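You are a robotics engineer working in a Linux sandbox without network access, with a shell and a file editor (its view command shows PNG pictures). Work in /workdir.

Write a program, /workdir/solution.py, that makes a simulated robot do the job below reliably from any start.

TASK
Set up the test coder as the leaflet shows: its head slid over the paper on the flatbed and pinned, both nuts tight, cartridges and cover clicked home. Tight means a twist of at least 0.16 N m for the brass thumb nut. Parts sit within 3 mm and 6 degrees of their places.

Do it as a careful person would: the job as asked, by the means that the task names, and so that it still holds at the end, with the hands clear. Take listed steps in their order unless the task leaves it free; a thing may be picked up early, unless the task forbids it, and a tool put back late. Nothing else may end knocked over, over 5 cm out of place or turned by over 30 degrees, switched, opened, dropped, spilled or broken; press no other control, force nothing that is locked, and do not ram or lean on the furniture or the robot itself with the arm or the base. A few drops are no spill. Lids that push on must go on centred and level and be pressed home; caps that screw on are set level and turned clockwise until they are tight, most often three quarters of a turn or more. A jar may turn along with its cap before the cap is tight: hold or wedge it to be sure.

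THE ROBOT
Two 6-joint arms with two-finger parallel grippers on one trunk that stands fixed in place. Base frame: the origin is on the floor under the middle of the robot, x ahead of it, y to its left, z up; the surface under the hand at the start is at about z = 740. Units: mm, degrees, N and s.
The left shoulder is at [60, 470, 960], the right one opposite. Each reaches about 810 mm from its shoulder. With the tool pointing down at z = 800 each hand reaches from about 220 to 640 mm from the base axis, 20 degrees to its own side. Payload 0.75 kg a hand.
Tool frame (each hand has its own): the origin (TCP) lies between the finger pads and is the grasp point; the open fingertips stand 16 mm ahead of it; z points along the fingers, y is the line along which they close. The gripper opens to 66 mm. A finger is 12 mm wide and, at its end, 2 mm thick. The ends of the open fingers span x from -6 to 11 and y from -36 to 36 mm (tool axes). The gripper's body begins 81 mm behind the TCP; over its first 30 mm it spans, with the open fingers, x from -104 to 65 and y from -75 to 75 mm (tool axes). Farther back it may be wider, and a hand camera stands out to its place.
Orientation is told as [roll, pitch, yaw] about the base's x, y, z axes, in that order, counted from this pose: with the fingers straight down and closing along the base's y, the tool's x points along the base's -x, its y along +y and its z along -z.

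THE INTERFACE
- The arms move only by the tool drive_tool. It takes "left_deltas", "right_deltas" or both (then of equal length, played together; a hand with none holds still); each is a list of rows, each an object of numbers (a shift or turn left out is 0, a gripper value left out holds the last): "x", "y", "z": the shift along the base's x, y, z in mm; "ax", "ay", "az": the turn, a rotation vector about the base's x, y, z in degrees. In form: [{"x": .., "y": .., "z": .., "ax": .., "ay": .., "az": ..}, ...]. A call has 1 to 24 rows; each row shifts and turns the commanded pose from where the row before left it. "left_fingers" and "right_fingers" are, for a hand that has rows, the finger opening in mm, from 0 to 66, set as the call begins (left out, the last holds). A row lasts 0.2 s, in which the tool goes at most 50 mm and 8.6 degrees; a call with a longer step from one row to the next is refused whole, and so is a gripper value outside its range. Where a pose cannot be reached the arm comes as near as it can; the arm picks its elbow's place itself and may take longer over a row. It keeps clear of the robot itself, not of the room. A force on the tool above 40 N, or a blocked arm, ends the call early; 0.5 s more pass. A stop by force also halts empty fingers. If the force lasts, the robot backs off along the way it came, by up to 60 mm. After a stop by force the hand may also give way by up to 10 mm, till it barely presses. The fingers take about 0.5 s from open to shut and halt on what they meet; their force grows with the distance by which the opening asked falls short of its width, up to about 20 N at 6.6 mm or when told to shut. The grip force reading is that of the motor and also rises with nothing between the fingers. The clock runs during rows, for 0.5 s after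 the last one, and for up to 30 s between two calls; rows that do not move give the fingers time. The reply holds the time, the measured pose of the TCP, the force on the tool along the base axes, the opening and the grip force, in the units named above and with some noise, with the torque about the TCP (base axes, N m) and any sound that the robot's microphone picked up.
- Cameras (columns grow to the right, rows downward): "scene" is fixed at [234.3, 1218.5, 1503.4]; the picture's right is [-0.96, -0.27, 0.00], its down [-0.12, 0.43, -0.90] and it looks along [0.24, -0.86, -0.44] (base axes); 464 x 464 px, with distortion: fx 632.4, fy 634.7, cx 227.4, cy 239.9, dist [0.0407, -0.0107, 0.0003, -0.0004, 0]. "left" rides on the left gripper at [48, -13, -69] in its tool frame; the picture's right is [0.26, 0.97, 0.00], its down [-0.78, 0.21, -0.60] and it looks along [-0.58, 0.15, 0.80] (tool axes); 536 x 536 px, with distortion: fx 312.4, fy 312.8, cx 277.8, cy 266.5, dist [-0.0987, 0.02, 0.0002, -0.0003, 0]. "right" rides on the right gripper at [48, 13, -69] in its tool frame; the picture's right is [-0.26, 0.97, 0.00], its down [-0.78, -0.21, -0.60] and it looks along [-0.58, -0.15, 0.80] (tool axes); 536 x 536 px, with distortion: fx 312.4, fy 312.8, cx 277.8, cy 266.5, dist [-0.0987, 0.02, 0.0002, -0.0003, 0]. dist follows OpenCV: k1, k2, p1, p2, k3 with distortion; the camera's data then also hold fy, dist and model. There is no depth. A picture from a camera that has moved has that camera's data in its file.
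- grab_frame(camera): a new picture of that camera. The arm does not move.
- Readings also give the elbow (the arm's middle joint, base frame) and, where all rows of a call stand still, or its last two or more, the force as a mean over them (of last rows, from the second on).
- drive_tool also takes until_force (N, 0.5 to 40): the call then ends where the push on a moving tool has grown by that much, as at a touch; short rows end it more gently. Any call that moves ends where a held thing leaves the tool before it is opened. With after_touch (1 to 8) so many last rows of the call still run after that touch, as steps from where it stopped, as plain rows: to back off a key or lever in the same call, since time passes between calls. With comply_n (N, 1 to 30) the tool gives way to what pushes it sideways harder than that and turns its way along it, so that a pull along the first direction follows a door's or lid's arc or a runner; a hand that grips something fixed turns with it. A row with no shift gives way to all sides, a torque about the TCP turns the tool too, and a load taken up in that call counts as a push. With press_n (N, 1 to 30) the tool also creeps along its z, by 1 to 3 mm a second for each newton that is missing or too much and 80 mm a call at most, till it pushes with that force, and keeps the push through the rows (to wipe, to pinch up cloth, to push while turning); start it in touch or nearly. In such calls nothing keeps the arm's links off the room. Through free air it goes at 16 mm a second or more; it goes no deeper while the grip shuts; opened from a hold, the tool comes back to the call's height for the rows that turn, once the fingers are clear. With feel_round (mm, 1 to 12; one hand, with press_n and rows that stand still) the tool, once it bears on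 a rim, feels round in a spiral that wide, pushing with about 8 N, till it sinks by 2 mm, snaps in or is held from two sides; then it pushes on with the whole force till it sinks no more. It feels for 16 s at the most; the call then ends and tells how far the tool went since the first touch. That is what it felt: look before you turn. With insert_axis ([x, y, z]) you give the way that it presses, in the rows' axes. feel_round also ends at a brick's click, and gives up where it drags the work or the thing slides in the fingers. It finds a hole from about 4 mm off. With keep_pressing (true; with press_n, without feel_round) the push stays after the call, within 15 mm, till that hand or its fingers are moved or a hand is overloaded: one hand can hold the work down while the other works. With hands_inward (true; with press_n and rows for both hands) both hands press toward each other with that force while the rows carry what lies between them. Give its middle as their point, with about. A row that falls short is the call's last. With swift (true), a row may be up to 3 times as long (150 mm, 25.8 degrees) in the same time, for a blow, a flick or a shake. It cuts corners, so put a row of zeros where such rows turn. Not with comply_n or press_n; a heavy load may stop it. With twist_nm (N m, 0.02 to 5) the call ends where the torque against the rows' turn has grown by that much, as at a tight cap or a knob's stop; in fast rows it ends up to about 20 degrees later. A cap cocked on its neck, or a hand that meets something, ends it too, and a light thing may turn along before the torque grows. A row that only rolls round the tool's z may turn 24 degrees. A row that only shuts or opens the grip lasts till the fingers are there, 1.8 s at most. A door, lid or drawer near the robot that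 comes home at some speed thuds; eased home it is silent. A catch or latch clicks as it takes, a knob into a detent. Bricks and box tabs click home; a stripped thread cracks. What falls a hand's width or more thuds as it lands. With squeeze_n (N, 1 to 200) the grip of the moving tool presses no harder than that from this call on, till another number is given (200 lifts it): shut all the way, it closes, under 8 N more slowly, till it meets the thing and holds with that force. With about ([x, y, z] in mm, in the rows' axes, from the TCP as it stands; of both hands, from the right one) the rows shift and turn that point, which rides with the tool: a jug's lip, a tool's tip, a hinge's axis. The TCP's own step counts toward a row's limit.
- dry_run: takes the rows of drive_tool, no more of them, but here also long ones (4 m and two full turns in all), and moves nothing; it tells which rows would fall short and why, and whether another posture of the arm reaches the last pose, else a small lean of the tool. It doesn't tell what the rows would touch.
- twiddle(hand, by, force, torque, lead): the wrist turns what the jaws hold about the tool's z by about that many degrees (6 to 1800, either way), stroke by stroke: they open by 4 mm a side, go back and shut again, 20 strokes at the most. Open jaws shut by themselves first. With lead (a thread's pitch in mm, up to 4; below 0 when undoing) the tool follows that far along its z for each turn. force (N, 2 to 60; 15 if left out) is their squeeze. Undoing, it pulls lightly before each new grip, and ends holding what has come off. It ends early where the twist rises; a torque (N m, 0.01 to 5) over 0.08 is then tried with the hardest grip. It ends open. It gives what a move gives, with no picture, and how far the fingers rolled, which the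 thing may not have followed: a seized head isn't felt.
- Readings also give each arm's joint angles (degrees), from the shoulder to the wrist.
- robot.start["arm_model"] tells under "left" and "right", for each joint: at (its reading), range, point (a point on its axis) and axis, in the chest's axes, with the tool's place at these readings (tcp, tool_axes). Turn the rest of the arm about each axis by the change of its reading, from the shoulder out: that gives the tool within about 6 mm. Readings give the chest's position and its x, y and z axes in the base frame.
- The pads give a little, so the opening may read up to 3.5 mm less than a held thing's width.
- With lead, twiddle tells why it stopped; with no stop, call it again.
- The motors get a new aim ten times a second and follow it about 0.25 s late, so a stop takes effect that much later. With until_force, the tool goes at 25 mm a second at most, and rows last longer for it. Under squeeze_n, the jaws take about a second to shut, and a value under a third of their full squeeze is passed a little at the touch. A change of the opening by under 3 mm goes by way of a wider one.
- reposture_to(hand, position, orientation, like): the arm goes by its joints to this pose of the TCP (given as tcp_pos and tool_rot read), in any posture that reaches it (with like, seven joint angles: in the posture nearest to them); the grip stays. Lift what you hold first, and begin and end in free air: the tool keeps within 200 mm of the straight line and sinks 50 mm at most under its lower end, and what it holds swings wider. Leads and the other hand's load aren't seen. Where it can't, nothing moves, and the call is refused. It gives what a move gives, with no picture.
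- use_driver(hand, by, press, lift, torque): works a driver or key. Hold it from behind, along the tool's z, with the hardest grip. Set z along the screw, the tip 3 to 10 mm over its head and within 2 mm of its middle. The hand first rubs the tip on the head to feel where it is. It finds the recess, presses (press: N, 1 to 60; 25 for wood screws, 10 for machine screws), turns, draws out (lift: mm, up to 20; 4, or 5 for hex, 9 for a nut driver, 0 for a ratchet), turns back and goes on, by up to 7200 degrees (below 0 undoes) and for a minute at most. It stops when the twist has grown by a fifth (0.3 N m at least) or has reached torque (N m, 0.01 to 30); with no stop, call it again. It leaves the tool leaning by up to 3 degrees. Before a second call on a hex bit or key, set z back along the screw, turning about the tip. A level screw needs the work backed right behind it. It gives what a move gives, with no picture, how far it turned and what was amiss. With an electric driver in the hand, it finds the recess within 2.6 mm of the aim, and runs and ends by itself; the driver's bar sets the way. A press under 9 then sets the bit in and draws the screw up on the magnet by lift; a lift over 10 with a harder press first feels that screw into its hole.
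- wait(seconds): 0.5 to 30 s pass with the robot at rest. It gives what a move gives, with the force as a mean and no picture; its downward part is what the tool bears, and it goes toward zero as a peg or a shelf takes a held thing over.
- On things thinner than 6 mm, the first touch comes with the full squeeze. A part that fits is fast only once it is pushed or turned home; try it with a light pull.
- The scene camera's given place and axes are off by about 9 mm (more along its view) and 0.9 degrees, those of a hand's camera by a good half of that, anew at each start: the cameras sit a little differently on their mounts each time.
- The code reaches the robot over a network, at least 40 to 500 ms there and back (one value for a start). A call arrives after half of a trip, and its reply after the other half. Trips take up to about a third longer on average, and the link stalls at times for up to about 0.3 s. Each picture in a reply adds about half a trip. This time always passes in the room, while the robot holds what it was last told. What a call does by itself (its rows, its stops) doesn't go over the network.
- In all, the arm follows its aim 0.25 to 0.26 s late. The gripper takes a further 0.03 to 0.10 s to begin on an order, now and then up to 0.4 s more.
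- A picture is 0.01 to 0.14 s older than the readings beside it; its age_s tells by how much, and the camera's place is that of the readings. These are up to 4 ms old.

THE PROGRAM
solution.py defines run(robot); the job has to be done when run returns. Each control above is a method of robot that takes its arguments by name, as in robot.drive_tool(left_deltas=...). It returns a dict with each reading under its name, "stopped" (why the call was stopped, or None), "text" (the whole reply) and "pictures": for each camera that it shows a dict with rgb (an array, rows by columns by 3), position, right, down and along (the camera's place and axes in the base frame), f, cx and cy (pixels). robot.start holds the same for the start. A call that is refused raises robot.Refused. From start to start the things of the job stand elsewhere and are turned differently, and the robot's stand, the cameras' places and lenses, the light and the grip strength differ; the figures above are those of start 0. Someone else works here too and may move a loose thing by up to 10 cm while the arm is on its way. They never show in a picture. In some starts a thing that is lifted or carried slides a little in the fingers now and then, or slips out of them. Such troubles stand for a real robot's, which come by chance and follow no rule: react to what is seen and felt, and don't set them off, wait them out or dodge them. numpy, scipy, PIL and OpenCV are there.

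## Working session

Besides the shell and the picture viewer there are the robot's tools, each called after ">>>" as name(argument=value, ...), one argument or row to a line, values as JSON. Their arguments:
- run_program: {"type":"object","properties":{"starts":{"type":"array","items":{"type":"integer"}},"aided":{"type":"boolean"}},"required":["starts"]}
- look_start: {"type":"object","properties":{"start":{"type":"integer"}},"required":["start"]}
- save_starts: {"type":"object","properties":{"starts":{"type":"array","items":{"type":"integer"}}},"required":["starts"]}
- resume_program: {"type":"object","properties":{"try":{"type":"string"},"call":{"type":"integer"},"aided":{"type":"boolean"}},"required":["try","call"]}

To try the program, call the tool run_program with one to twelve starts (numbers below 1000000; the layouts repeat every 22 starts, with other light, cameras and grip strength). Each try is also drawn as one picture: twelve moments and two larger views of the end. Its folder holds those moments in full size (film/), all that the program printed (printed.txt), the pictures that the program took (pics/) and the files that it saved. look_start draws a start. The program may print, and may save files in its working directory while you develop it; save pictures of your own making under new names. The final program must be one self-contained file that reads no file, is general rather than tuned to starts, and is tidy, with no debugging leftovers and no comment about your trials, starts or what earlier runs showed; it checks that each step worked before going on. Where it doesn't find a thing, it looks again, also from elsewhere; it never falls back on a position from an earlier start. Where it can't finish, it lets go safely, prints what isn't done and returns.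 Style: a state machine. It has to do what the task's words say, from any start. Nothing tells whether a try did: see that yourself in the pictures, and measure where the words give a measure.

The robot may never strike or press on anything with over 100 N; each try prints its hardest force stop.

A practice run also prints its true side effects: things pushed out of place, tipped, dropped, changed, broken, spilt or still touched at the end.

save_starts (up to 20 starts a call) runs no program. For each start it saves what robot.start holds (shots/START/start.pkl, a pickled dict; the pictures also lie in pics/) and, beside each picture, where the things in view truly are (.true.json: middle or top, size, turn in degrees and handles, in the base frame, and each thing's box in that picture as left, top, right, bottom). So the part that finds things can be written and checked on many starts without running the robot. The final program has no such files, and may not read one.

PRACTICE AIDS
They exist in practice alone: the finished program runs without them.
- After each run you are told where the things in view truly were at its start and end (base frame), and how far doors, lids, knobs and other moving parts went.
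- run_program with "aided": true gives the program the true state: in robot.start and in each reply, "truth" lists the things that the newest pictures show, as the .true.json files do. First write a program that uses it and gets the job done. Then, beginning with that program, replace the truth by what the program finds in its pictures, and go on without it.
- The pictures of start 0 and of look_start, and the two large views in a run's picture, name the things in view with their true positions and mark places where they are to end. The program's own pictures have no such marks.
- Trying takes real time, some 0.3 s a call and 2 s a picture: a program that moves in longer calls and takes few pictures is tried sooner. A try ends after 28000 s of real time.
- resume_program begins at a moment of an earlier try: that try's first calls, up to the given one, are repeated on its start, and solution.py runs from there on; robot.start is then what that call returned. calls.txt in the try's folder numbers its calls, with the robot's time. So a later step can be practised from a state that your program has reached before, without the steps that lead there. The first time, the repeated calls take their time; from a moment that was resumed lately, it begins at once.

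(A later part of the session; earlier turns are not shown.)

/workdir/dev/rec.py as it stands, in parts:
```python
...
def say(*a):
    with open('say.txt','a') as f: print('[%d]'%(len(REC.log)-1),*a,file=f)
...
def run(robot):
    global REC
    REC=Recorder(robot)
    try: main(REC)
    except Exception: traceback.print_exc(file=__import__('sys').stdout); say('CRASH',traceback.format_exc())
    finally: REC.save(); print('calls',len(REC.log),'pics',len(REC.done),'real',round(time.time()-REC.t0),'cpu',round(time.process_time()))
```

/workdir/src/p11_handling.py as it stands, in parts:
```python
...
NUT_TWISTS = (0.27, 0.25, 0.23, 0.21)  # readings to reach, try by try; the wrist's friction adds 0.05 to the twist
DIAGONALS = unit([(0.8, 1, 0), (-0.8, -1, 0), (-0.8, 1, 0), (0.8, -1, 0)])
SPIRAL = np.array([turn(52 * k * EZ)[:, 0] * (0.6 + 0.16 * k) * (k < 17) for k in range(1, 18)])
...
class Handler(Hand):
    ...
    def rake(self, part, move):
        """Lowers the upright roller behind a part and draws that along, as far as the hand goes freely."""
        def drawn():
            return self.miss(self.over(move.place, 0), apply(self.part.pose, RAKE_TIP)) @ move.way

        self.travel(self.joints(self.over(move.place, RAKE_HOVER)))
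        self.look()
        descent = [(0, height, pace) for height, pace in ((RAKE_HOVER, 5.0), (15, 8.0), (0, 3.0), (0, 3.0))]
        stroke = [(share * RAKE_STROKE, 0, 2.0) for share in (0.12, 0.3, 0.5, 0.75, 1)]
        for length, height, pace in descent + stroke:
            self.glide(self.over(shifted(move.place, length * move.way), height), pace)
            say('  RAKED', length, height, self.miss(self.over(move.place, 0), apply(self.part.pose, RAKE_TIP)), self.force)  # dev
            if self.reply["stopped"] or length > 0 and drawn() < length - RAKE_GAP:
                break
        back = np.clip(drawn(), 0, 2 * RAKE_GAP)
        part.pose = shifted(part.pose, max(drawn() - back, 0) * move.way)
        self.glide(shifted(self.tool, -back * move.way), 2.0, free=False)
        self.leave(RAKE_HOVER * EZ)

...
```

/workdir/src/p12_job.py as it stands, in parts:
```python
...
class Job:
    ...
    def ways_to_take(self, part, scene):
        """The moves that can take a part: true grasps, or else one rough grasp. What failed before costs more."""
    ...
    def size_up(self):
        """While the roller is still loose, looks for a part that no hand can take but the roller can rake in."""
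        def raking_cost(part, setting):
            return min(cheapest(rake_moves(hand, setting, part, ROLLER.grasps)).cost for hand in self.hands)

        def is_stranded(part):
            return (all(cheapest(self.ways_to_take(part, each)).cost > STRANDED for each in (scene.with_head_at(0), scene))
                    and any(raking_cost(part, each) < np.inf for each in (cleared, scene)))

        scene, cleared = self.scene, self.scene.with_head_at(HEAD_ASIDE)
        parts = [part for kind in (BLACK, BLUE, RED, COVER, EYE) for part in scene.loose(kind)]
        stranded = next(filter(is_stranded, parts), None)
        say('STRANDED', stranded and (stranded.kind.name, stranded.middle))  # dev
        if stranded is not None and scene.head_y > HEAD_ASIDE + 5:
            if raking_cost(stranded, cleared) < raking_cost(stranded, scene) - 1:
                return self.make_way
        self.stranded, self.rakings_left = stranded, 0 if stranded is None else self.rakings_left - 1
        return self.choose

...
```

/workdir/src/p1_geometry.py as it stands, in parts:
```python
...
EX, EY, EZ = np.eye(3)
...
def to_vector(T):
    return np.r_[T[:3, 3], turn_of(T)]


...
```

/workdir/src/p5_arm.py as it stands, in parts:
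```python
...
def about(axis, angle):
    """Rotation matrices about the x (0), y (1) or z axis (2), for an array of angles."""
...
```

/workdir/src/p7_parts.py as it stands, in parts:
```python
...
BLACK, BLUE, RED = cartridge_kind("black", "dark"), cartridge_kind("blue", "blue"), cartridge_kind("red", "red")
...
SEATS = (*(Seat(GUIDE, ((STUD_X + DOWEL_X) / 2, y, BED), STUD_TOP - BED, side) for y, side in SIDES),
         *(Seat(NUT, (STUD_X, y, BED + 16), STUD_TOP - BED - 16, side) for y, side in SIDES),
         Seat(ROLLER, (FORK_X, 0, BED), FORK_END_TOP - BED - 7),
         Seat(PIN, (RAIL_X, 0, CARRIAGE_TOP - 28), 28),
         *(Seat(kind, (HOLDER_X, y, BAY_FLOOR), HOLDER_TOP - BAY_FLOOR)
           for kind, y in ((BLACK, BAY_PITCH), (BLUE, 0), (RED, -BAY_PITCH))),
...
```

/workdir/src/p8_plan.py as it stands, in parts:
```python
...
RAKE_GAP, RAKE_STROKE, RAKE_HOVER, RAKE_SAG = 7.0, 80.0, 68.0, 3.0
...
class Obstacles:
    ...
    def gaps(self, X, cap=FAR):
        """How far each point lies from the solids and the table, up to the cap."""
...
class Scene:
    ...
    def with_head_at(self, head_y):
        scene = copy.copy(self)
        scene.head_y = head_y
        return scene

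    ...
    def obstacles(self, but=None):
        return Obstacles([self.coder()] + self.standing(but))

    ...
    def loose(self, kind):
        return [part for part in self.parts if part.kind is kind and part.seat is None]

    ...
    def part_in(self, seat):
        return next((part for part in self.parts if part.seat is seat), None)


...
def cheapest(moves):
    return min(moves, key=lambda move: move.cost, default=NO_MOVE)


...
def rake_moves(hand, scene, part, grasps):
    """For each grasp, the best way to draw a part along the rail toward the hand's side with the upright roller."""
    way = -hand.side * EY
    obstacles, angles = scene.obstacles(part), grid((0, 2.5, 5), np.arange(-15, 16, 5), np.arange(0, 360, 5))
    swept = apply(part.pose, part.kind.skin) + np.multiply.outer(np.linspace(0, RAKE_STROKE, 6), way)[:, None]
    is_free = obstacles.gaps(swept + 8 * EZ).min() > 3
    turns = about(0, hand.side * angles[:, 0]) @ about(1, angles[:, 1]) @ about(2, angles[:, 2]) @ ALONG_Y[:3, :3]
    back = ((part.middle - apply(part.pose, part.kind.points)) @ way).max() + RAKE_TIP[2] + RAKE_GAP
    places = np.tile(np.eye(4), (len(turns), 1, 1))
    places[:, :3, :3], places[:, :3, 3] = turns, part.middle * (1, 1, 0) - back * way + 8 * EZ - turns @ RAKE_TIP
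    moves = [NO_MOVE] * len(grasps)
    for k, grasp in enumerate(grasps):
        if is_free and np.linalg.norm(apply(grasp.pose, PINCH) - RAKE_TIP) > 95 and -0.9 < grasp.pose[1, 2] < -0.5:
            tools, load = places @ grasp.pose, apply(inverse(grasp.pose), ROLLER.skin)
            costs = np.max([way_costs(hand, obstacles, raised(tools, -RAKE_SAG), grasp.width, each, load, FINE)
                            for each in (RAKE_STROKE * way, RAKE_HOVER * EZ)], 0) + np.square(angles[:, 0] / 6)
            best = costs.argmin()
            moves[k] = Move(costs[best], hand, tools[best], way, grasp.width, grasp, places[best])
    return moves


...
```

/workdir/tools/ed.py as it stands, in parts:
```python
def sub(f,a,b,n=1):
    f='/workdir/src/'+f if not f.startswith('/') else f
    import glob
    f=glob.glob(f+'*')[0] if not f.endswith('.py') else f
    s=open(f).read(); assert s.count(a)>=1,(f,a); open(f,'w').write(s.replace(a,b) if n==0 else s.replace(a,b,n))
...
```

View /tmp/f.png

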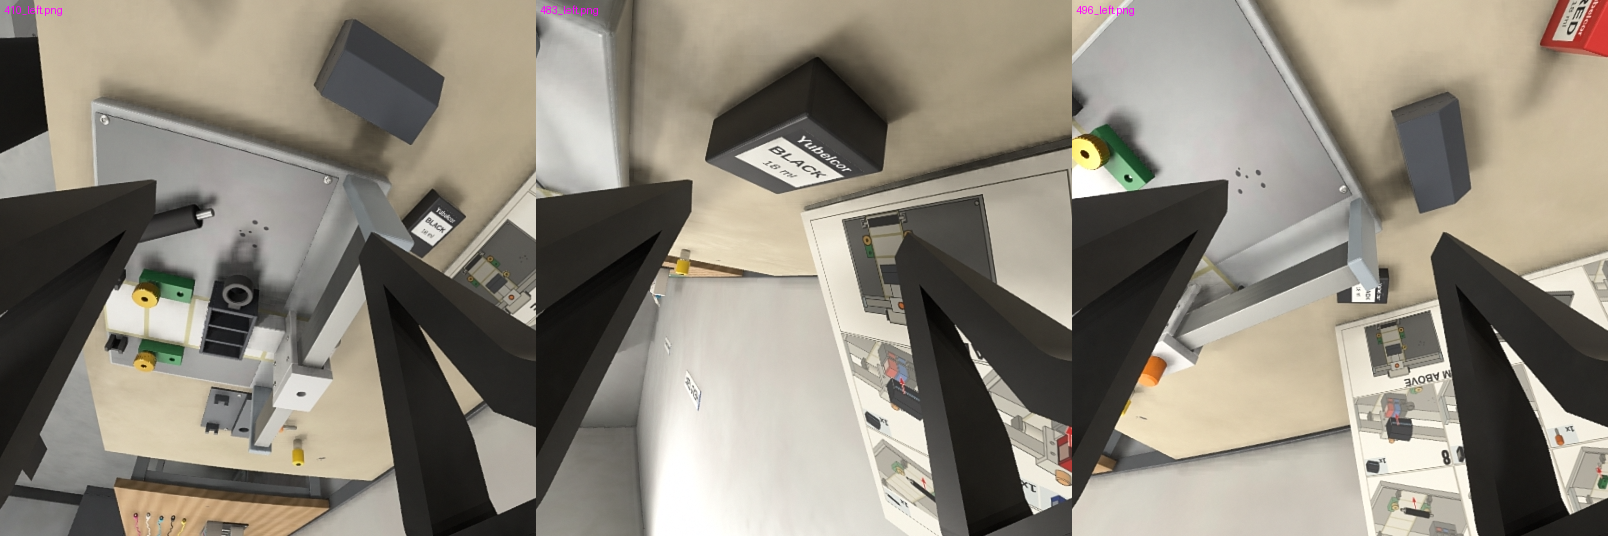

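```bash
cd /workdir; cat dev/rec.py; cat tools/build.py; ls dev; PYTHONPATH=tools python3 - <<'EOF'
from ed import *
sub('p11_handling.py','''        descent = [(0, height, pace) for height, pace in ((RAKE_HOVER, 5.0), (15, 8.0), (0, 3.0), (0, 3.0))]
        stroke = [(share * RAKE_STROKE, 0, 2.0) for share in (0.12, 0.3, 0.5, 0.75, 1)]
''','''        descent = [(0, height, pace) for height, pace in ((RAKE_HOVER, 5.0), (18, 8.0), (5, 3.0), (5, 3.0))]
        stroke = [(share * RAKE_STROKE, height, 2.0) for share, height in RAKE_SLOPE]
''')
sub('p11_handling.py','''DIAGONALS = ''','''RAKE_SLOPE = ((0.1, 5), (0.3, -1), (0.5, -3.5), (0.75, -4), (1, -4.5))  # a rake that rose would tip the part over
DIAGONALS = ''')
sub('p12_job.py','''        say('STRANDED', stranded''','''        for part in scene.loose(BLACK): say('SIZE', to_vector(part.pose), part.middle, [round(cheapest(self.ways_to_take(part, each)).cost, 1) for each in (scene.with_head_at(0),)], [round(raking_cost(part, each), 1) for each in (scene,)], to_vector(scene.leaflet))  # dev
        say('STRANDED', stranded''')
sub('p8_plan.py','''    turns = about(0, hand.side''','''    say('   swept gap %.1f' % obstacles.gaps(swept + 8 * EZ).min(), hand.name)  # dev
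    turns = about(0, hand.side''')
EOF
grep -n "def leaflet_shape\|def leaflet\|LEAFLET" -A6 src/p6_sight.py src/p8_plan.py | head -60
```

```text
from p12_job import *  # local
# ---- development wrapper (not part of the final program) ----
import pickle, time, traceback
np.set_printoptions(precision=1,suppress=True,linewidth=200)
class Recorder:
    def __init__(s,robot):
        s._r=robot; s.start=robot.start; s.Refused=robot.Refused; s.log=[('start',{},s._strip(robot.start),0)]; s.notes=[]; s.t0=time.time(); s.views=[]; s.last=robot.start
    def _strip(s,r):
        r=dict(r); r['pictures']={c:{k:v for k,v in p.items() if k!='rgb'} for c,p in r.get('pictures',{}).items()}; return r
    def __getattr__(s,name):
        def call(**k):
            r=getattr(s._r,name)(**k); s.log.append((name,k,s._strip(r),time.time()-s.t0)); s.last=r
            odd=[l for l in r.get('text','').split('\n') if not l.startswith(('left','right','chest','time_s','stops so far'))] if name=='drive_tool' else None
            if odd: say('    REPLY',odd)
            return r
        return call
    def flush(s,keep=0):
        while len(s.views)>keep:
            c,h,v,m,q,x=s.views.pop(0)
            s.done.append(dict(call=c,hand=h,pose=v.pose,opening=v.opening,mount=m,q=q,table_tone=v.table_tone,**{a:getattr(v,a,None) for a in('share','expected','held_fit','target')},**x))
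    done=[]
    def save(s):
        s.flush(); pickle.dump((s.log,s.notes,s.done),open('log.pkl','wb'))
REC=None
def say(*a):
    with open('say.txt','a') as f: print('[%d]'%(len(REC.log)-1),*a,file=f)
_view_of=Hand.view_of
def view_of(s,picture):
    v=_view_of(s,picture)
    p=s.part; REC.flush(24)
    REC.views.append((len(REC.log)-1 if picture is not REC.start['pictures'].get(s.name) else 0,s.name,v,s.calibration.mount,s.q,dict(head_y=s.scene.head_y,held=None if p is None else (p.kind.name,p.pose),parts=[(x.kind.name,x.pose,x.seat is not None) for x in s.scene.parts if x.holder is None],leaflet=s.scene.leaflet)))
    return v
Hand.view_of=view_of
def main(robot): Job(robot).run()
def run(robot):
    global REC
    REC=Recorder(robot)
    try: main(REC)
    except Exception: traceback.print_exc(file=__import__('sys').stdout); say('CRASH',traceback.format_exc())
    finally: REC.save(); print('calls',len(REC.log),'pics',len(REC.done),'real',round(time.time()-REC.t0),'cpu',round(time.process_time()))
import sys,glob,re
# usage: build.py [dev files...]  (no args: the final program)
fs=sorted(glob.glob('/workdir/src/p*.py'),key=lambda f:int(re.search(r'/p(\d+)_',f).group(1)))
drop=('# local',) if sys.argv[1:] else ('# local','# dev')
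parts=[''.join(l for l in open(f) if not l.rstrip().endswith(drop)).strip('\n') for f in fs+sys.argv[1:]]
open('/workdir/solution.py','w').write('\n\n\n'.join(parts)+'\n')
compile(open('/workdir/solution.py').read(),'solution.py','exec')
print('built',sum(p.count('\n')+3 for p in parts),'lines')
P2.pkl
P3.pkl
armlog.py
base0.py
cal1.pkl
cal2.pkl
data.py
found.pkl
inhand.pkl
kin0.py
lay.py
logs.py
old_collect.py
partmodels.py
pfit.py
pmodel.py
pmodel2.py
rebuild.py
rec.py
recorder.py
startviews.pkl
v6.pkl
x_body.py
x_enter.py
x_hand.py
x_nut.py
x_servo.py
x_survey.py
src/p6_sight.py:58:LEAFLET_PRINT = np.array([[int(c) for c in row] for row in (
src/p6_sight.py-59-    "22133200000000", "13111120012211", "46534322322532", "11211211210011", "11110012211001",
src/p6_sight.py-60-    "24411003732561", "01112223333431", "11101441014320", "23414784029860", "34411341127650")], float).ravel()
src/p6_sight.py:61:LEAFLET_SLOPE = np.array([0.5, 0, 0.866])
src/p6_sight.py:62:LEAFLET = Shape().hull([(x, y, z) for y in (-212, 212) for x, z in ((-2, 0), (151, 267), (195, 0), (160, 267))])
src/p6_sight.py-63-
src/p6_sight.py-64-
src/p6_sight.py-65-def find_leaflet(views, coder):
src/p6_sight.py-66-    """The leaflet's pose, from how well its print matches the views, and that match (up to 1)."""
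src/p6_sight.py-67-    squares = grid(np.arange(285, 14, -30), np.arange(195, -196, -30))
src/p6_sight.py:68:    points = np.outer(squares[:, 0], LEAFLET_SLOPE) + np.outer(squares[:, 1], EY)
src/p6_sight.py-69-    images = []
src/p6_sight.py-70-    for view in views:
src/p6_sight.py-71-        free = np.pad(~(view.blind | grow(view.outline_mask(coder), 2))[1:-1, 1:-1], 1).astype(np.float32)
src/p6_sight.py-72-        grey = cv2.GaussianBlur(np.log(view.tones).mean(2) * free, (0, 0), 6)
src/p6_sight.py-73-        images.append(np.dstack([grey / np.maximum(cv2.GaussianBlur(free, (0, 0), 6), 1e-3), free]))
src/p6_sight.py-74-
--
src/p6_sight.py:81:            a, b = (w * (v - ((w * v).sum(1) / n)[:, None]) for v in (-samples[..., 0], LEAFLET_PRINT))
src/p6_sight.py-82-            merit += n * (a * b).sum(1) / np.sqrt(((a * a).sum(1) + 0.002 * n) * (b * b).sum(1) + 1e-9)
src/p6_sight.py-83-            seen += n
src/p6_sight.py-84-        k = np.argmax(merit / np.sqrt(seen))
src/p6_sight.py-85-        return placings[k], merit[k] / max(seen[k], 40)
src/p6_sight.py-86-
src/p6_sight.py-87-    rough, _ = best_of(grid(np.arange(140, 440, 14), np.arange(-300, 560, 12), np.arange(-30, 31, 7.5)))
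--
src/p8_plan.py:96:        return shapes + ([] if self.leaflet is None else [LEAFLET.at(self.leaflet)])
src/p8_plan.py-97-
src/p8_plan.py-98-    def solids(self, but=None):
src/p8_plan.py-99-        return [planes for shape in self.standing(but) for planes in shape.solids]
src/p8_plan.py-100-
src/p8_plan.py-101-    def obstacles(self, but=None):
src/p8_plan.py-102-        return Obstacles([self.coder()] + self.standing(but))
```

```bash
cd /workdir; cat > dev/x_rake.py <<'EOF'
# shortened job: roller, pin, black cartridge only; some starts rake high so that the cartridge tips
def open_seats(self):
    return [seat for seat in SEATS[4:7] if self.scene.part_in(seat) is None]
Job.open_seats=open_seats
Job.inspect=Job.finish
def main(robot):
    global RAKE_SLOPE
    mode=int(robot.start['pictures']['left']['f']*10)%2
    if mode: RAKE_SLOPE=((0.1,5),(0.3,14),(0.5,14),(0.75,6),(1,0))
    print('mode','TIP' if mode else 'new')
    Job(robot).run()
EOF
python3 tools/build.py dev/rec.py dev/x_rake.py
```

```text
built 2958 lines
```

>>> run_program(
  starts=[1060,2182,2204,2226,2248,2270,2292,2314,2336,2358],
  aided=true,
)

```text
start 1060: the program ran to its end; ended at 560 s after 209 calls; force stops 0; side effects: none; picture: runs/050_start1060/film.png
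truly, at the start (base frame, mm): paper guide middle [325.0, -268.0, 748.0], turned 82.0 degrees; paper guide middle [409.0, -325.0, 748.0], turned 59.0 degrees; hold-down roller middle [512.0, -350.0, 760.0], turned -90.0 degrees; lock pin middle [642.0, -364.0, 750.0], turned -85.0 degrees; photo eye middle [695.0, -438.0, 764.0], turned 158.0 degrees; brass thumb nut middle [382.0, -532.0, 748.0], turned 44.0 degrees; brass thumb nut middle [391.0, -383.0, 748.0], turned 36.0 degrees; print cartridge middle [641.0, 19.0, 770.0], turned 82.0 degrees; print cartridge middle [378.0, 245.0, 770.0], turned 151.0 degrees; print cartridge middle [498.0, 328.0, 770.0], turned -130.0 degrees; head cover middle [542.0, 201.0, 765.0], turned -9.0 degrees; coder head middle [524.0, 47.0, 807.0], slid to 0.0 (shut 0.0, open 215.0)
truly, at the end (base frame, mm): paper guide middle [325.0, -268.0, 748.0], turned 82.0 degrees; paper guide middle [409.0, -325.0, 748.0], turned 59.0 degrees; hold-down roller middle [352.0, -101.0, 773.0], turned 90.0 degrees; photo eye middle [695.0, -438.0, 764.0], turned 158.0 degrees; brass thumb nut middle [382.0, -532.0, 748.0], turned 44.0 degrees; brass thumb nut middle [391.0, -383.0, 748.0], turned 36.0 degrees; print cartridge middle [484.0, -76.0, 804.0], turned -90.0 degrees; print cartridge middle [378.0, 245.0, 770.0], turned 151.0 degrees; head cover middle [542.0, 201.0, 765.0], turned -9.0 degrees
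truly, parts that move: coder head slides from 0 (shut) to 215 (open) mm: 0 at the start, 0 to 145.2 on the way, 144.9 at the end
mode new
The coder is set up.
calls 210 pics 52 real 1334 cpu 195

start 2182: the program ran to its end; ended at 576 s after 225 calls; force stops 0; side effects: none; picture: runs/050_start2182/film.png
truly, at the start (base frame, mm): paper guide middle [325.0, -268.0, 748.0], turned 82.0 degrees; paper guide middle [409.0, -325.0, 748.0], turned 59.0 degrees; hold-down roller middle [512.0, -350.0, 760.0], turned -90.0 degrees; lock pin middle [642.0, -364.0, 750.0], turned -85.0 degrees; photo eye middle [695.0, -438.0, 764.0], turned 158.0 degrees; brass thumb nut middle [382.0, -532.0, 748.0], turned 44.0 degrees; brass thumb nut middle [391.0, -383.0, 748.0], turned 36.0 degrees; print cartridge middle [641.0, 19.0, 770.0], turned 82.0 degrees; print cartridge middle [378.0, 245.0, 770.0], turned 151.0 degrees; print cartridge middle [498.0, 328.0, 770.0], turned -130.0 degrees; head cover middle [542.0, 201.0, 765.0], turned -9.0 degrees; coder head middle [524.0, 47.0, 807.0], slid to 0.0 (shut 0.0, open 215.0)
truly, at the end (base frame, mm): paper guide middle [325.0, -268.0, 748.0], turned 82.0 degrees; paper guide middle [409.0, -325.0, 748.0], turned 59.0 degrees; hold-down roller middle [353.0, -100.0, 773.0], turned -90.0 degrees; lock pin middle [564.0, -100.0, 858.0], turned 152.0 degrees; photo eye middle [695.0, -438.0, 764.0], turned 158.0 degrees; brass thumb nut middle [382.0, -532.0, 748.0], turned 44.0 degrees; brass thumb nut middle [391.0, -383.0, 748.0], turned 36.0 degrees; print cartridge middle [484.0, -76.0, 804.0], turned -90.0 degrees; print cartridge middle [378.0, 245.0, 770.0], turned 151.0 degrees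; print cartridge middle [498.0, 328.0, 770.0], turned -130.0 degrees; head cover middle [542.0, 201.0, 765.0], turned -9.0 degrees
truly, parts that move: coder head slides from 0 (shut) to 215 (open) mm: 0 at the start, 0 to 145.4 on the way, 144.7 at the end
mode new
The coder is set up.
calls 226 pics 62 real 1303 cpu 197

start 2204: the program ran to its end; ended at 541 s after 208 calls; force stops 0; side effects: none; picture: runs/050_start2204/film.png
truly, at the start (base frame, mm): paper guide middle [325.0, -268.0, 748.0], turned 82.0 degrees; paper guide middle [409.0, -325.0, 748.0], turned 59.0 degrees; hold-down roller middle [512.0, -350.0, 760.0], turned -90.0 degrees; lock pin middle [642.0, -364.0, 750.0], turned -85.0 degrees; photo eye middle [695.0, -438.0, 764.0], turned 158.0 degrees; brass thumb nut middle [382.0, -532.0, 748.0], turned 44.0 degrees; brass thumb nut middle [391.0, -383.0, 748.0], turned 36.0 degrees; print cartridge middle [641.0, 19.0, 770.0], turned 82.0 degrees; print cartridge middle [378.0, 245.0, 770.0], turned 151.0 degrees; print cartridge middle [498.0, 328.0, 770.0], turned -130.0 degrees; head cover middle [542.0, 201.0, 765.0], turned -9.0 degrees; coder head middle [524.0, 47.0, 807.0], slid to 0.0 (shut 0.0, open 215.0)
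truly, at the end (base frame, mm): paper guide middle [325.0, -268.0, 748.0], turned 82.0 degrees; paper guide middle [409.0, -325.0, 748.0], turned 59.0 degrees; hold-down roller middle [353.0, -101.0, 773.0], turned 90.0 degrees; photo eye middle [695.0, -438.0, 764.0], turned 158.0 degrees; brass thumb nut middle [382.0, -532.0, 748.0], turned 44.0 degrees; brass thumb nut middle [391.0, -383.0, 748.0], turned 36.0 degrees; print cartridge middle [484.0, -76.0, 804.0], turned 90.0 degrees; print cartridge middle [378.0, 245.0, 770.0], turned 151.0 degrees; print cartridge middle [498.0, 328.0, 770.0], turned -130.0 degrees; head cover middle [542.0, 201.0, 765.0], turned -9.0 degrees
truly, parts that move: coder head slides from 0 (shut) to 215 (open) mm: 0 at the start, 0 to 145.2 on the way, 144.7 at the end
mode new
The coder is set up.
calls 209 pics 51 real 1251 cpu 195

start 2226: the program ran to its end; ended at 571 s after 227 calls; force stops 0; side effects: none; picture: runs/050_start2226/film.png
truly, at the start (base frame, mm): paper guide middle [325.0, -268.0, 748.0], turned 82.0 degrees; paper guide middle [409.0, -325.0, 748.0], turned 59.0 degrees; hold-down roller middle [512.0, -350.0, 760.0], turned -90.0 degrees; lock pin middle [642.0, -364.0, 750.0], turned -85.0 degrees; photo eye middle [695.0, -438.0, 764.0], turned 158.0 degrees; brass thumb nut middle [382.0, -532.0, 748.0], turned 44.0 degrees; brass thumb nut middle [391.0, -383.0, 748.0], turned 36.0 degrees; print cartridge middle [641.0, 19.0, 770.0], turned 82.0 degrees; print cartridge middle [378.0, 245.0, 770.0], turned 151.0 degrees; print cartridge middle [498.0, 328.0, 770.0], turned -130.0 degrees; head cover middle [542.0, 201.0, 765.0], turned -9.0 degrees; coder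 head middle [524.0, 47.0, 807.0], slid to 0.0 (shut 0.0, open 215.0)
truly, at the end (base frame, mm): paper guide middle [325.0, -268.0, 748.0], turned 82.0 degrees; paper guide middle [409.0, -325.0, 748.0], turned 59.0 degrees; hold-down roller middle [352.0, -101.0, 773.0], turned -90.0 degrees; photo eye middle [695.0, -438.0, 764.0], turned 158.0 degrees; brass thumb nut middle [382.0, -532.0, 748.0], turned 44.0 degrees; brass thumb nut middle [391.0, -383.0, 748.0], turned 36.0 degrees; print cartridge middle [484.0, -76.0, 804.0], turned -90.0 degrees; head cover middle [542.0, 201.0, 765.0], turned -9.0 degrees
truly, parts that move: coder head slides from 0 (shut) to 215 (open) mm: 0 at the start, 0 to 145 on the way, 144.9 at the end
mode new
The coder is set up.
calls 228 pics 59 real 1321 cpu 204

start 2248: the program ran to its end; ended at 546 s after 201 calls; force stops 0; side effects: none; picture: runs/050_start2248/film.png
truly, at the start (base frame, mm): paper guide middle [325.0, -268.0, 748.0], turned 82.0 degrees; paper guide middle [409.0, -324.0, 748.0], turned 59.0 degrees; hold-down roller middle [512.0, -350.0, 760.0], turned -90.0 degrees; lock pin middle [642.0, -364.0, 750.0], turned -85.0 degrees; photo eye middle [695.0, -437.0, 764.0], turned 158.0 degrees; brass thumb nut middle [382.0, -532.0, 748.0], turned 44.0 degrees; brass thumb nut middle [391.0, -382.0, 748.0], turned 36.0 degrees; print cartridge middle [641.0, 19.0, 770.0], turned 82.0 degrees; print cartridge middle [378.0, 245.0, 770.0], turned 151.0 degrees; print cartridge middle [498.0, 328.0, 770.0], turned -130.0 degrees; head cover middle [542.0, 201.0, 765.0], turned -9.0 degrees; coder head middle [524.0, 47.0, 807.0], slid to 0.0 (shut 0.0, open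 215.0)
truly, at the end (base frame, mm): paper guide middle [325.0, -268.0, 748.0], turned 82.0 degrees; paper guide middle [409.0, -324.0, 748.0], turned 59.0 degrees; hold-down roller middle [353.0, -101.0, 773.0], turned -90.0 degrees; brass thumb nut middle [382.0, -532.0, 748.0], turned 44.0 degrees; brass thumb nut middle [391.0, -382.0, 748.0], turned 36.0 degrees; print cartridge middle [484.0, -76.0, 804.0], turned -91.0 degrees; print cartridge middle [378.0, 245.0, 770.0], turned 151.0 degrees; print cartridge middle [498.0, 328.0, 770.0], turned -130.0 degrees; head cover middle [542.0, 201.0, 765.0], turned -9.0 degrees
truly, parts that move: coder head slides from 0 (shut) to 215 (open) mm: 0 at the start, 0 to 145.3 on the way, 145.1 at the end
mode new
The coder is set up.
calls 202 pics 51 real 1291 cpu 187

start 2270: the program ran to its end; ended at 550 s after 219 calls; force stops 0; side effects: none; picture: runs/050_start2270/film.png
truly, at the start (base frame, mm): paper guide middle [325.0, -268.0, 748.0], turned 82.0 degrees; paper guide middle [409.0, -325.0, 748.0], turned 59.0 degrees; hold-down roller middle [512.0, -350.0, 760.0], turned -90.0 degrees; lock pin middle [642.0, -364.0, 750.0], turned -85.0 degrees; photo eye middle [695.0, -438.0, 764.0], turned 158.0 degrees; brass thumb nut middle [382.0, -532.0, 748.0], turned 44.0 degrees; brass thumb nut middle [391.0, -383.0, 748.0], turned 36.0 degrees; print cartridge middle [641.0, 19.0, 770.0], turned 82.0 degrees; print cartridge middle [378.0, 245.0, 770.0], turned 151.0 degrees; print cartridge middle [498.0, 328.0, 770.0], turned -130.0 degrees; head cover middle [542.0, 201.0, 765.0], turned -9.0 degrees; coder head middle [524.0, 47.0, 807.0], slid to 0.0 (shut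 0.0, open 215.0)
truly, at the end (base frame, mm): paper guide middle [325.0, -268.0, 748.0], turned 82.0 degrees; paper guide middle [409.0, -325.0, 748.0], turned 59.0 degrees; hold-down roller middle [353.0, -100.0, 773.0], turned -90.0 degrees; lock pin middle [564.0, -100.0, 858.0], turned -164.0 degrees; photo eye middle [695.0, -438.0, 764.0], turned 158.0 degrees; brass thumb nut middle [382.0, -532.0, 748.0], turned 44.0 degrees; brass thumb nut middle [391.0, -383.0, 748.0], turned 36.0 degrees; print cartridge middle [484.0, -76.0, 804.0], turned -91.0 degrees; print cartridge middle [378.0, 245.0, 770.0], turned 151.0 degrees; print cartridge middle [498.0, 328.0, 770.0], turned -130.0 degrees; head cover middle [542.0, 201.0, 765.0], turned -9.0 degrees
truly, parts that move: coder head slides from 0 (shut) to 215 (open) mm: 0 at the start, 0 to 145.5 on the way, 144.9 at the end
mode new
The coder is set up.
calls 220 pics 56 real 1340 cpu 196

start 2292: the program ran to its end; ended at 499 s after 200 calls; force stops 0; side effects: none; picture: runs/050_start2292/film.png
truly, at the start (base frame, mm): paper guide middle [325.0, -268.0, 748.0], turned 82.0 degrees; paper guide middle [409.0, -325.0, 748.0], turned 59.0 degrees; hold-down roller middle [512.0, -350.0, 760.0], turned -90.0 degrees; lock pin middle [642.0, -364.0, 750.0], turned -85.0 degrees; photo eye middle [695.0, -438.0, 764.0], turned 158.0 degrees; brass thumb nut middle [382.0, -532.0, 748.0], turned 44.0 degrees; brass thumb nut middle [391.0, -383.0, 748.0], turned 36.0 degrees; print cartridge middle [641.0, 19.0, 770.0], turned 82.0 degrees; print cartridge middle [378.0, 245.0, 770.0], turned 151.0 degrees; print cartridge middle [498.0, 328.0, 770.0], turned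 -130.0 degrees; head cover middle [542.0, 201.0, 765.0], turned -9.0 degrees; coder head middle [524.0, 47.0, 807.0], slid to 0.0 (shut 0.0, open 215.0)
truly, at the end (base frame, mm): paper guide middle [325.0, -268.0, 748.0], turned 82.0 degrees; paper guide middle [409.0, -325.0, 748.0], turned 59.0 degrees; hold-down roller middle [353.0, -100.0, 773.0], turned -90.0 degrees; photo eye middle [695.0, -438.0, 764.0], turned 158.0 degrees; brass thumb nut middle [382.0, -532.0, 748.0], turned 44.0 degrees; brass thumb nut middle [391.0, -383.0, 748.0], turned 36.0 degrees; print cartridge middle [484.0, -76.0, 805.0], turned -89.0 degrees; print cartridge middle [378.0, 245.0, 770.0], turned 151.0 degrees; print cartridge middle [498.0, 328.0, 770.0], turned -130.0 degrees; head cover middle [542.0, 201.0, 765.0], turned -9.0 degrees
truly, parts that move: coder head slides from 0 (shut) to 215 (open) mm: 0 at the start, 0 to 145.3 on the way, 145 at the end
mode new
The coder is set up.
calls 201 pics 51 real 1261 cpu 195

start 2314: the program ran to its end; ended at 516 s after 197 calls; force stops 0; side effects: none; picture: runs/050_start2314/film.png
truly, at the start (base frame, mm): paper guide middle [325.0, -268.0, 748.0], turned 82.0 degrees; paper guide middle [409.0, -325.0, 748.0], turned 59.0 degrees; hold-down roller middle [512.0, -350.0, 760.0], turned -90.0 degrees; lock pin middle [642.0, -364.0, 750.0], turned -85.0 degrees; photo eye middle [695.0, -438.0, 764.0], turned 158.0 degrees; brass thumb nut middle [382.0, -532.0, 748.0], turned 44.0 degrees; brass thumb nut middle [391.0, -383.0, 748.0], turned 36.0 degrees; print cartridge middle [641.0, 19.0, 770.0], turned 82.0 degrees; print cartridge middle [378.0, 245.0, 770.0],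 turned 151.0 degrees; print cartridge middle [498.0, 328.0, 770.0], turned -130.0 degrees; head cover middle [542.0, 201.0, 765.0], turned -9.0 degrees; coder head middle [524.0, 47.0, 807.0], slid to 0.0 (shut 0.0, open 215.0)
truly, at the end (base frame, mm): paper guide middle [325.0, -268.0, 748.0], turned 82.0 degrees; paper guide middle [409.0, -325.0, 748.0], turned 59.0 degrees; hold-down roller middle [352.0, -100.0, 773.0], turned 90.0 degrees; photo eye middle [695.0, -438.0, 764.0], turned 158.0 degrees; brass thumb nut middle [382.0, -532.0, 748.0], turned 44.0 degrees; brass thumb nut middle [391.0, -383.0, 748.0], turned 36.0 degrees; print cartridge middle [484.0, -76.0, 804.0], turned 91.0 degrees; print cartridge middle [378.0, 245.0, 770.0], turned 151.0 degrees; print cartridge middle [498.0, 328.0, 770.0], turned -130.0 degrees; head cover middle [542.0, 201.0, 765.0], turned -9.0 degrees
truly, parts that move: coder head slides from 0 (shut) to 215 (open) mm: 0 at the start, 0 to 145.3 on the way, 144.8 at the end
mode new
The coder is set up.
calls 198 pics 51 real 1222 cpu 183

start 2336: the program ran to its end; ended at 734 s after 264 calls; force stops 0; side effects: none; picture: runs/050_start2336/film.png
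truly, at the start (base frame, mm): paper guide middle [325.0, -268.0, 748.0], turned 82.0 degrees; paper guide middle [409.0, -325.0, 748.0], turned 59.0 degrees; hold-down roller middle [512.0, -350.0, 760.0], turned -90.0 degrees; lock pin middle [642.0, -364.0, 750.0], turned -85.0 degrees; photo eye middle [695.0, -438.0, 764.0], turned 158.0 degrees; brass thumb nut middle [382.0, -532.0, 748.0], turned 44.0 degrees; brass thumb nut middle [391.0, -383.0, 748.0], turned 36.0 degrees; print cartridge middle [641.0, 19.0, 770.0], turned 82.0 degrees; print cartridge middle [378.0, 245.0, 770.0], turned 151.0 degrees; print cartridge middle [498.0, 328.0, 770.0], turned -130.0 degrees; head cover middle [542.0, 201.0, 765.0], turned -9.0 degrees; coder head middle [524.0, 47.0, 807.0], slid to 0.0 (shut 0.0, open 215.0)
truly, at the end (base frame, mm): paper guide middle [325.0, -268.0, 748.0], turned 82.0 degrees; paper guide middle [409.0, -325.0, 748.0], turned 59.0 degrees; hold-down roller middle [353.0, -100.0, 773.0], turned 90.0 degrees; photo eye middle [695.0, -438.0, 764.0], turned 158.0 degrees; brass thumb nut middle [382.0, -532.0, 748.0], turned 44.0 degrees; brass thumb nut middle [391.0, -383.0, 748.0], turned 36.0 degrees; print cartridge middle [484.0, -76.0, 804.0], turned -91.0 degrees; print cartridge middle [378.0, 245.0, 770.0], turned 151.0 degrees; print cartridge middle [498.0, 328.0, 770.0], turned -130.0 degrees; head cover middle [542.0, 201.0, 765.0], turned -9.0 degrees
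truly, parts that move: coder head slides from 0 (shut) to 215 (open) mm: 0 at the start, 0 to 145.3 on the way, 145 at the end
mode new
The coder is set up.
calls 265 pics 78 real 1509 cpu 284

start 2358: the program ran to its end; ended at 494 s after 203 calls; force stops 0; side effects: none; picture: runs/050_start2358/film.png
truly, at the start (base frame, mm): paper guide middle [325.0, -268.0, 748.0], turned 82.0 degrees; paper guide middle [409.0, -325.0, 748.0], turned 59.0 degrees; hold-down roller middle [512.0, -350.0, 760.0], turned -90.0 degrees; lock pin middle [642.0, -364.0, 750.0], turned -85.0 degrees; photo eye middle [695.0, -438.0, 764.0], turned 158.0 degrees; brass thumb nut middle [382.0, -532.0, 748.0], turned 44.0 degrees; brass thumb nut middle [391.0, -383.0, 748.0], turned 36.0 degrees; print cartridge middle [641.0, 19.0, 770.0], turned 82.0 degrees; print cartridge middle [378.0, 245.0, 770.0], turned 151.0 degrees; print cartridge middle [498.0, 328.0, 770.0], turned -130.0 degrees; head cover middle [542.0, 201.0, 765.0], turned -9.0 degrees; coder head middle [524.0, 47.0, 807.0], slid to 0.0 (shut 0.0, open 215.0)
truly, at the end (base frame, mm): paper guide middle [325.0, -268.0, 748.0], turned 82.0 degrees; paper guide middle [409.0, -325.0, 748.0], turned 59.0 degrees; hold-down roller middle [352.0, -101.0, 773.0], turned 90.0 degrees; photo eye middle [695.0, -438.0, 764.0], turned 158.0 degrees; brass thumb nut middle [382.0, -532.0, 748.0], turned 44.0 degrees; brass thumb nut middle [391.0, -383.0, 748.0], turned 36.0 degrees; print cartridge middle [484.0, -76.0, 805.0], turned -89.0 degrees; print cartridge middle [378.0, 245.0, 770.0], turned 151.0 degrees; print cartridge middle [498.0, 328.0, 770.0], turned -130.0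 degrees; head cover middle [542.0, 201.0, 765.0], turned -9.0 degrees
truly, parts that move: coder head slides from 0 (shut) to 215 (open) mm: 0 at the start, 0 to 145.4 on the way, 145.2 at the end
mode new
The coder is set up.
calls 204 pics 52 real 1199 cpu 188
```

```bash
cd /workdir; cp bak/final_048.py solution.py; for d in runs/050_*; do echo $d $(grep mode $d/printed.txt); grep -h "SIZE\|found \|TROUBLE\|FETCH black\|swept gap.*left" $d/say.txt | uniq | cut -c1-165 | awk -F'[][]' '$2>90'; done
```

```text
runs/050_start1060 mode new
[96] found [('black cartridge', array([199.3, 189.6,  30. ]), np.float64(0.9999998356479396))]
[96]    swept gap 7.9 left
[96] SIZE [199.4 189.6  -0.   -0.   -0.  160.6] [199.3 189.6  30. ] [np.float64(5.1)] [np.float64(2.3)] [286.  315.    0.    0.    0.   -7.5]
[161] FETCH black cartridge left cost 15.2 5.2 rough width 20.0 lean 31 [199.3 189.6  30. ] [ 8.3 12.6 28.9 -2.8  1.5 34.5  0.3  0.5]
[180] FETCH black cartridge right cost 1.0 0.1 direct width 20 lean 7 [-75.6 111.2  52.9] 
[183] FETCH black cartridge right cost 1.0 0.1 direct width 20 lean 7 [-71.3 117.4  52.9] 
runs/050_start2182 mode new
[98]    swept gap 7.9 left
[124] found [('black cartridge', array([212.2, 177.3,  29.9]), np.float64(0.9999999741203954))]
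[124]    swept gap 7.9 left
[124] SIZE [212.2 177.3  -0.1  -0.    0.  126.3] [212.2 177.3  29.9] [np.float64(5.4)] [np.float64(3.1)] [288.  315.    0.    0.    0.   -7.5]
[184] FETCH black cartridge left cost 15.5 5.5 rough width 20.0 lean 45 [212.2 177.3  29.9] [  9.1 -11.6 -44.3   1.5   2.3  37.9   0.    0.2]
[201] FETCH black cartridge right cost 1.0 0.1 direct width 20 lean 8 [-74.  111.1  52.9] 
runs/050_start2204 mode new
[102] found [('black cartridge', array([203.4, 187.4,  30. ]), np.float64(0.9999993283219731))]
[102]    swept gap 7.9 left
[102] SIZE [203.3 187.4  -0.    0.    0.1 148.7] [203.4 187.4  30. ] [np.float64(4.2)] [np.float64(2.4)] [289.  315.    0.    0.    0.   -7.5]
[163] FETCH black cartridge left cost 15.1 5.1 rough width 20.0 lean 37 [203.4 187.4  30. ] [ -8.3 -10.  -36.    2.9   3.4  18.9  -0.1   0. ]
[185] FETCH black cartridge right cost 1.0 0.1 direct width 40 lean 7 [-52.9 113.9  53. ] 
runs/050_start2226 mode new
[99] found [('black cartridge', array([201.5, 186.1,  29.9]), np.float64(0.9999993983712399))]
[99]    swept gap 7.9 left
[99] SIZE [201.5 186.1  -0.1  -0.    0.1 153. ] [201.5 186.1  29.9] [np.float64(5.2)] [np.float64(2.3)] [288. 312.   0.   0.   0.  -6.]
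[102] TROUBLE the roller is not where it was
[120] found late [('roller', array([  0.4, 183.7,  33.9]), np.float64(0.9999995110978149))]
[179] FETCH black cartridge left cost 16.0 6.0 rough width 20.0 lean 43 [201.5 186.1  29.9] [-14.5 -17.1 -40.4   0.3   0.3  17.3   0.1   0.2]
[200] FETCH black cartridge right cost 1.0 0.1 direct width 20 lean 7 [-49.4 113.8  52.9] 
runs/050_start2248 mode new
[95] found [('black cartridge', array([195.8, 189.1,  30. ]), np.float64(0.9999999407545531))]
[95]    swept gap 8.0 left
[95] SIZE [195.8 189.1  -0.   -0.   -0.   -2.6] [195.8 189.1  30. ] [np.float64(5.5)] [np.float64(2.4)] [286.  312.    0.    0.    0.   -7.5]
[154] FETCH black cartridge left cost 15.6 5.6 rough width 20.0 lean 31 [195.8 189.1  30. ] [-6.3 17.4 25.9 -1.5  0.5 38.9 -0.2 -0.4]
[173] FETCH black cartridge right cost 1.0 0.1 direct width 20 lean 8 [-47.4 113.4  52.9] 
runs/050_start2270 mode new
[95] found [('black cartridge', array([205.2, 184.7,  29.9]), np.float64(0.9999996811192063))]
[95]    swept gap 7.9 left
[95] SIZE [205.3 184.7  -0.1  -0.1   0.  145. ] [205.2 184.7  29.9] [np.float64(4.7)] [np.float64(2.6)] [286.  315.    0.    0.    0.   -7.5]
[136] TROUBLE the lock pin is not where it was
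[143] found [('lock pin', array([ 259.7, -286.4,    9.9]), np.float64(9.194649488084429e-05))]
[167] FETCH black cartridge left cost 15.4 5.4 rough width 20.0 lean 40 [205.2 184.7  29.9] [ -6.4  -9.5 -39.1   6.6   3.5  27.7   0.1   0.2]
[184] FETCH black cartridge right cost 1.0 0.1 direct width 20 lean 8 [-73.  114.2  52.9] 
runs/050_start2292 mode new
[96] found [('black cartridge', array([206.7, 183.7,  29.9]), np.float64(0.9999998941670777))]
[96]    swept gap 7.9 left
[96] SIZE [206.7 183.7  -0.1  -0.   -0.  143.4] [206.7 183.7  29.9] [np.float64(5.2)] [np.float64(2.7)] [285. 312.   0.   0.   0.  -6.]
[159] FETCH black cartridge left cost 15.2 5.2 rough width 20.0 lean 42 [206.7 183.7  29.9] [ -5.4 -11.2 -40.6   5.6   2.   34.7  -0.   -0. ]
[176] FETCH black cartridge right cost 1.0 0.1 direct width 20 lean 8 [-77.3 111.5  52.9] 
runs/050_start2314 mode new
[99] found [('black cartridge', array([210. , 181.5,  29.9]), np.float64(0.9999998631555597))]
[99]    swept gap 7.9 left
[99] SIZE [210.  181.5  -0.1  -0.    0.  139.8] [210.  181.5  29.9] [np.float64(4.5)] [np.float64(2.7)] [291. 312.   0.   0.   0.  -6.]
[157] FETCH black cartridge left cost 15.0 5.0 rough width 20.0 lean 41 [210.  181.5  29.9] [  0.6  -7.1 -40.5   9.2   0.6  42.2  -0.1   0.4]
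[173] FETCH black cartridge right cost 1.0 0.1 direct width 40 lean 7 [-76.9 110.3  52.9] 
runs/050_start2336 mode new
[125] found late [('black cartridge', array([192. , 119.3,  30. ]), np.float64(0.9999993780826832)), ('roller', array([-80.2, 112.6,  33.4]), np.float64(0.9999997897
[125]    swept gap 7.9 left
[125] SIZE [192.  119.3  -0.    0.1  -0.   -7.6] [192.  119.3  30. ] [inf] [np.float64(5.0)] [285.  312.    0.    0.    0.   -7.5]
[125]    swept gap 7.9 left
[136]    swept gap 7.9 left
[162] found [('black cartridge', array([200.8, 187.1,  29.9]), np.float64(0.9999999720448445))]
[162]    swept gap 7.9 left
[162] SIZE [200.8 187.1  -0.1   0.    0.  157.2] [200.8 187.1  29.9] [np.float64(5.4)] [np.float64(2.3)] [285.  312.    0.    0.    0.   -7.5]
[221] FETCH black cartridge left cost 15.2 5.2 rough width 20.0 lean 39 [200.8 187.1  29.9] [-14.3 -13.4 -36.8   8.5   1.2  35.5  -0.    0.1]
[237] FETCH black cartridge right cost 1.0 0.1 direct width 20 lean 8 [-46.  108.5  52.9] 
runs/050_start2358 mode new
[96] found [('black cartridge', array([203.6, 184.5,  29.9]), np.float64(0.9999998728190931))]
[96]    swept gap 7.9 left
[96] SIZE [203.6 184.5  -0.1  -0.    0.  145.8] [203.6 184.5  29.9] [np.float64(5.1)] [np.float64(2.6)] [288. 312.   0.   0.   0.  -6.]
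[160] FETCH black cartridge left cost 14.9 4.9 rough width 20.0 lean 40 [203.6 184.5  29.9] [ -6.3  -8.3 -38.8   8.7   1.7  29.5  -0.1   0.1]
[178] FETCH black cartridge right cost 1.0 0.1 direct width 20 lean 7 [-76.7 113.9  52.9] 
```

```bash
cd /workdir; cat runs/049_start1060/pics/410_left.json | head -c 700; echo; grep -n "def fit_coder" -A22 src/p6_sight.py; grep -n "def view_of" -A12 src/p10_hand.py; grep -h "TROUBLE\|found\|MOVED" runs/050_start2182/say.txt runs/050_start2336/say.txt | cut -c1-140 | head -20
```

```text
{"position": [463.8, 207.6, 1021.0], "right": [0.9665, 0.2569, -0.0013], "down": [0.2093, -0.7846, 0.5835], "along": [0.1488, -0.5642, -0.8121], "f": 312.4, "cx": 277.8, "cy": 266.5, "fy": 312.8, "dist": [-0.0987, 0.02, 0.0002, -0.0003, 0], "model": "radial", "age_s": 0.034}
42:def fit_coder(view, coder, guess, others=(), search=False):
43-    """The pose at which the view shows the coder, given how far off the view's own pose may be."""
44-    frame = pose(view.eye)
45-    if not search:
46-        return fit_shape([view], coder, guess, (8, 8, 8, 2, 2, 2), (8, 5, 3, 2), frame, others)
47-    trace = Trace(view, coder.at(guess), others)
48-    if len(trace.index) < 100:
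49-        return Fit(guess, np.eye(6), 0.0, 0.0)
50-    angles = np.arange(-6, 6.1, 0.6)
51-    moves, _ = best_moves(trace, frame, grid([0], [0], [0], angles, angles, angles), 4, reach=50)
52-    fits = [fit_shape([view], coder, frame @ from_vector(move) @ inverse(frame) @ guess, (40, 40, 25, 5, 5, 5),
53-                      (14, 12, 9, 6, 4, 3, 2), frame, others, guess) for move in moves]
54-    return max(fits, key=lambda fit: fit.share)
55-
56-
57-# How dark the leaflet's print is, in squares of 30 mm.
58-LEAFLET_PRINT = np.array([[int(c) for c in row] for row in (
59-    "22133200000000", "13111120012211", "46534322322532", "11211211210011", "11110012211001",
60-    "24411003732561", "01112223333431", "11101441014320", "23414784029860", "34411341127650")], float).ravel()
61-LEAFLET_SLOPE = np.array([0.5, 0, 0.866])
62-LEAFLET = Shape().hull([(x, y, z) for y in (-212, 212) for x, z in ((-2, 0), (151, 267), (195, 0), (160, 267))])
63-
64-
31:    def view_of(self, picture):
32-        view = View(picture)
33-        self.q = solve(view.told @ inverse(MOUNTS[self.name]), self.side)
34-        view.q, view.opening, view.table_tone = self.q, self.opening, self.table_tone
35-        self.mask_fingers(view)
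36-        view.pose = self.tool @ self.calibration.mount
37-        self.last_view = view
38-        return view
39-
40-    def mask_fingers(self, view):
41-        view.blind = grow(view.seen_from(self.calibration.mount).outline_mask(finger_solids(view.opening)), 4)
42-
43-    def snap(self):
[62] TROUBLE the roller is not where it was
[85] found late [('roller', array([-27.1, 127.1,  33.7]), np.float64(0.9999999950459872))]
[124] found [('black cartridge', array([212.2, 177.3,  29.9]), np.float64(0.9999999741203954))]
[211]    held MOVED 0.75 78 [-0.9  0.2  0.3  0.   0.   0. ] foot [-0.1  0.   0.2]
[56]    held MOVED 0.88 122 [ 0.1  0.1  1.  -0.  -0.   0. ] foot [-0.4  0.1  1.6]
[73] TROUBLE the roller is not where it was
[125] found late [('black cartridge', array([192. , 119.3,  30. ]), np.float64(0.9999993780826832)), ('roller', array([-80.2, 112.6,  33.4])
[162] found [('black cartridge', array([200.8, 187.1,  29.9]), np.float64(0.9999999720448445))]
[251]    held MOVED 0.73 72 [-0.4  0.2 -0.4 -0.   0.   0. ] foot [ 0.5  0.  -0.2]
```

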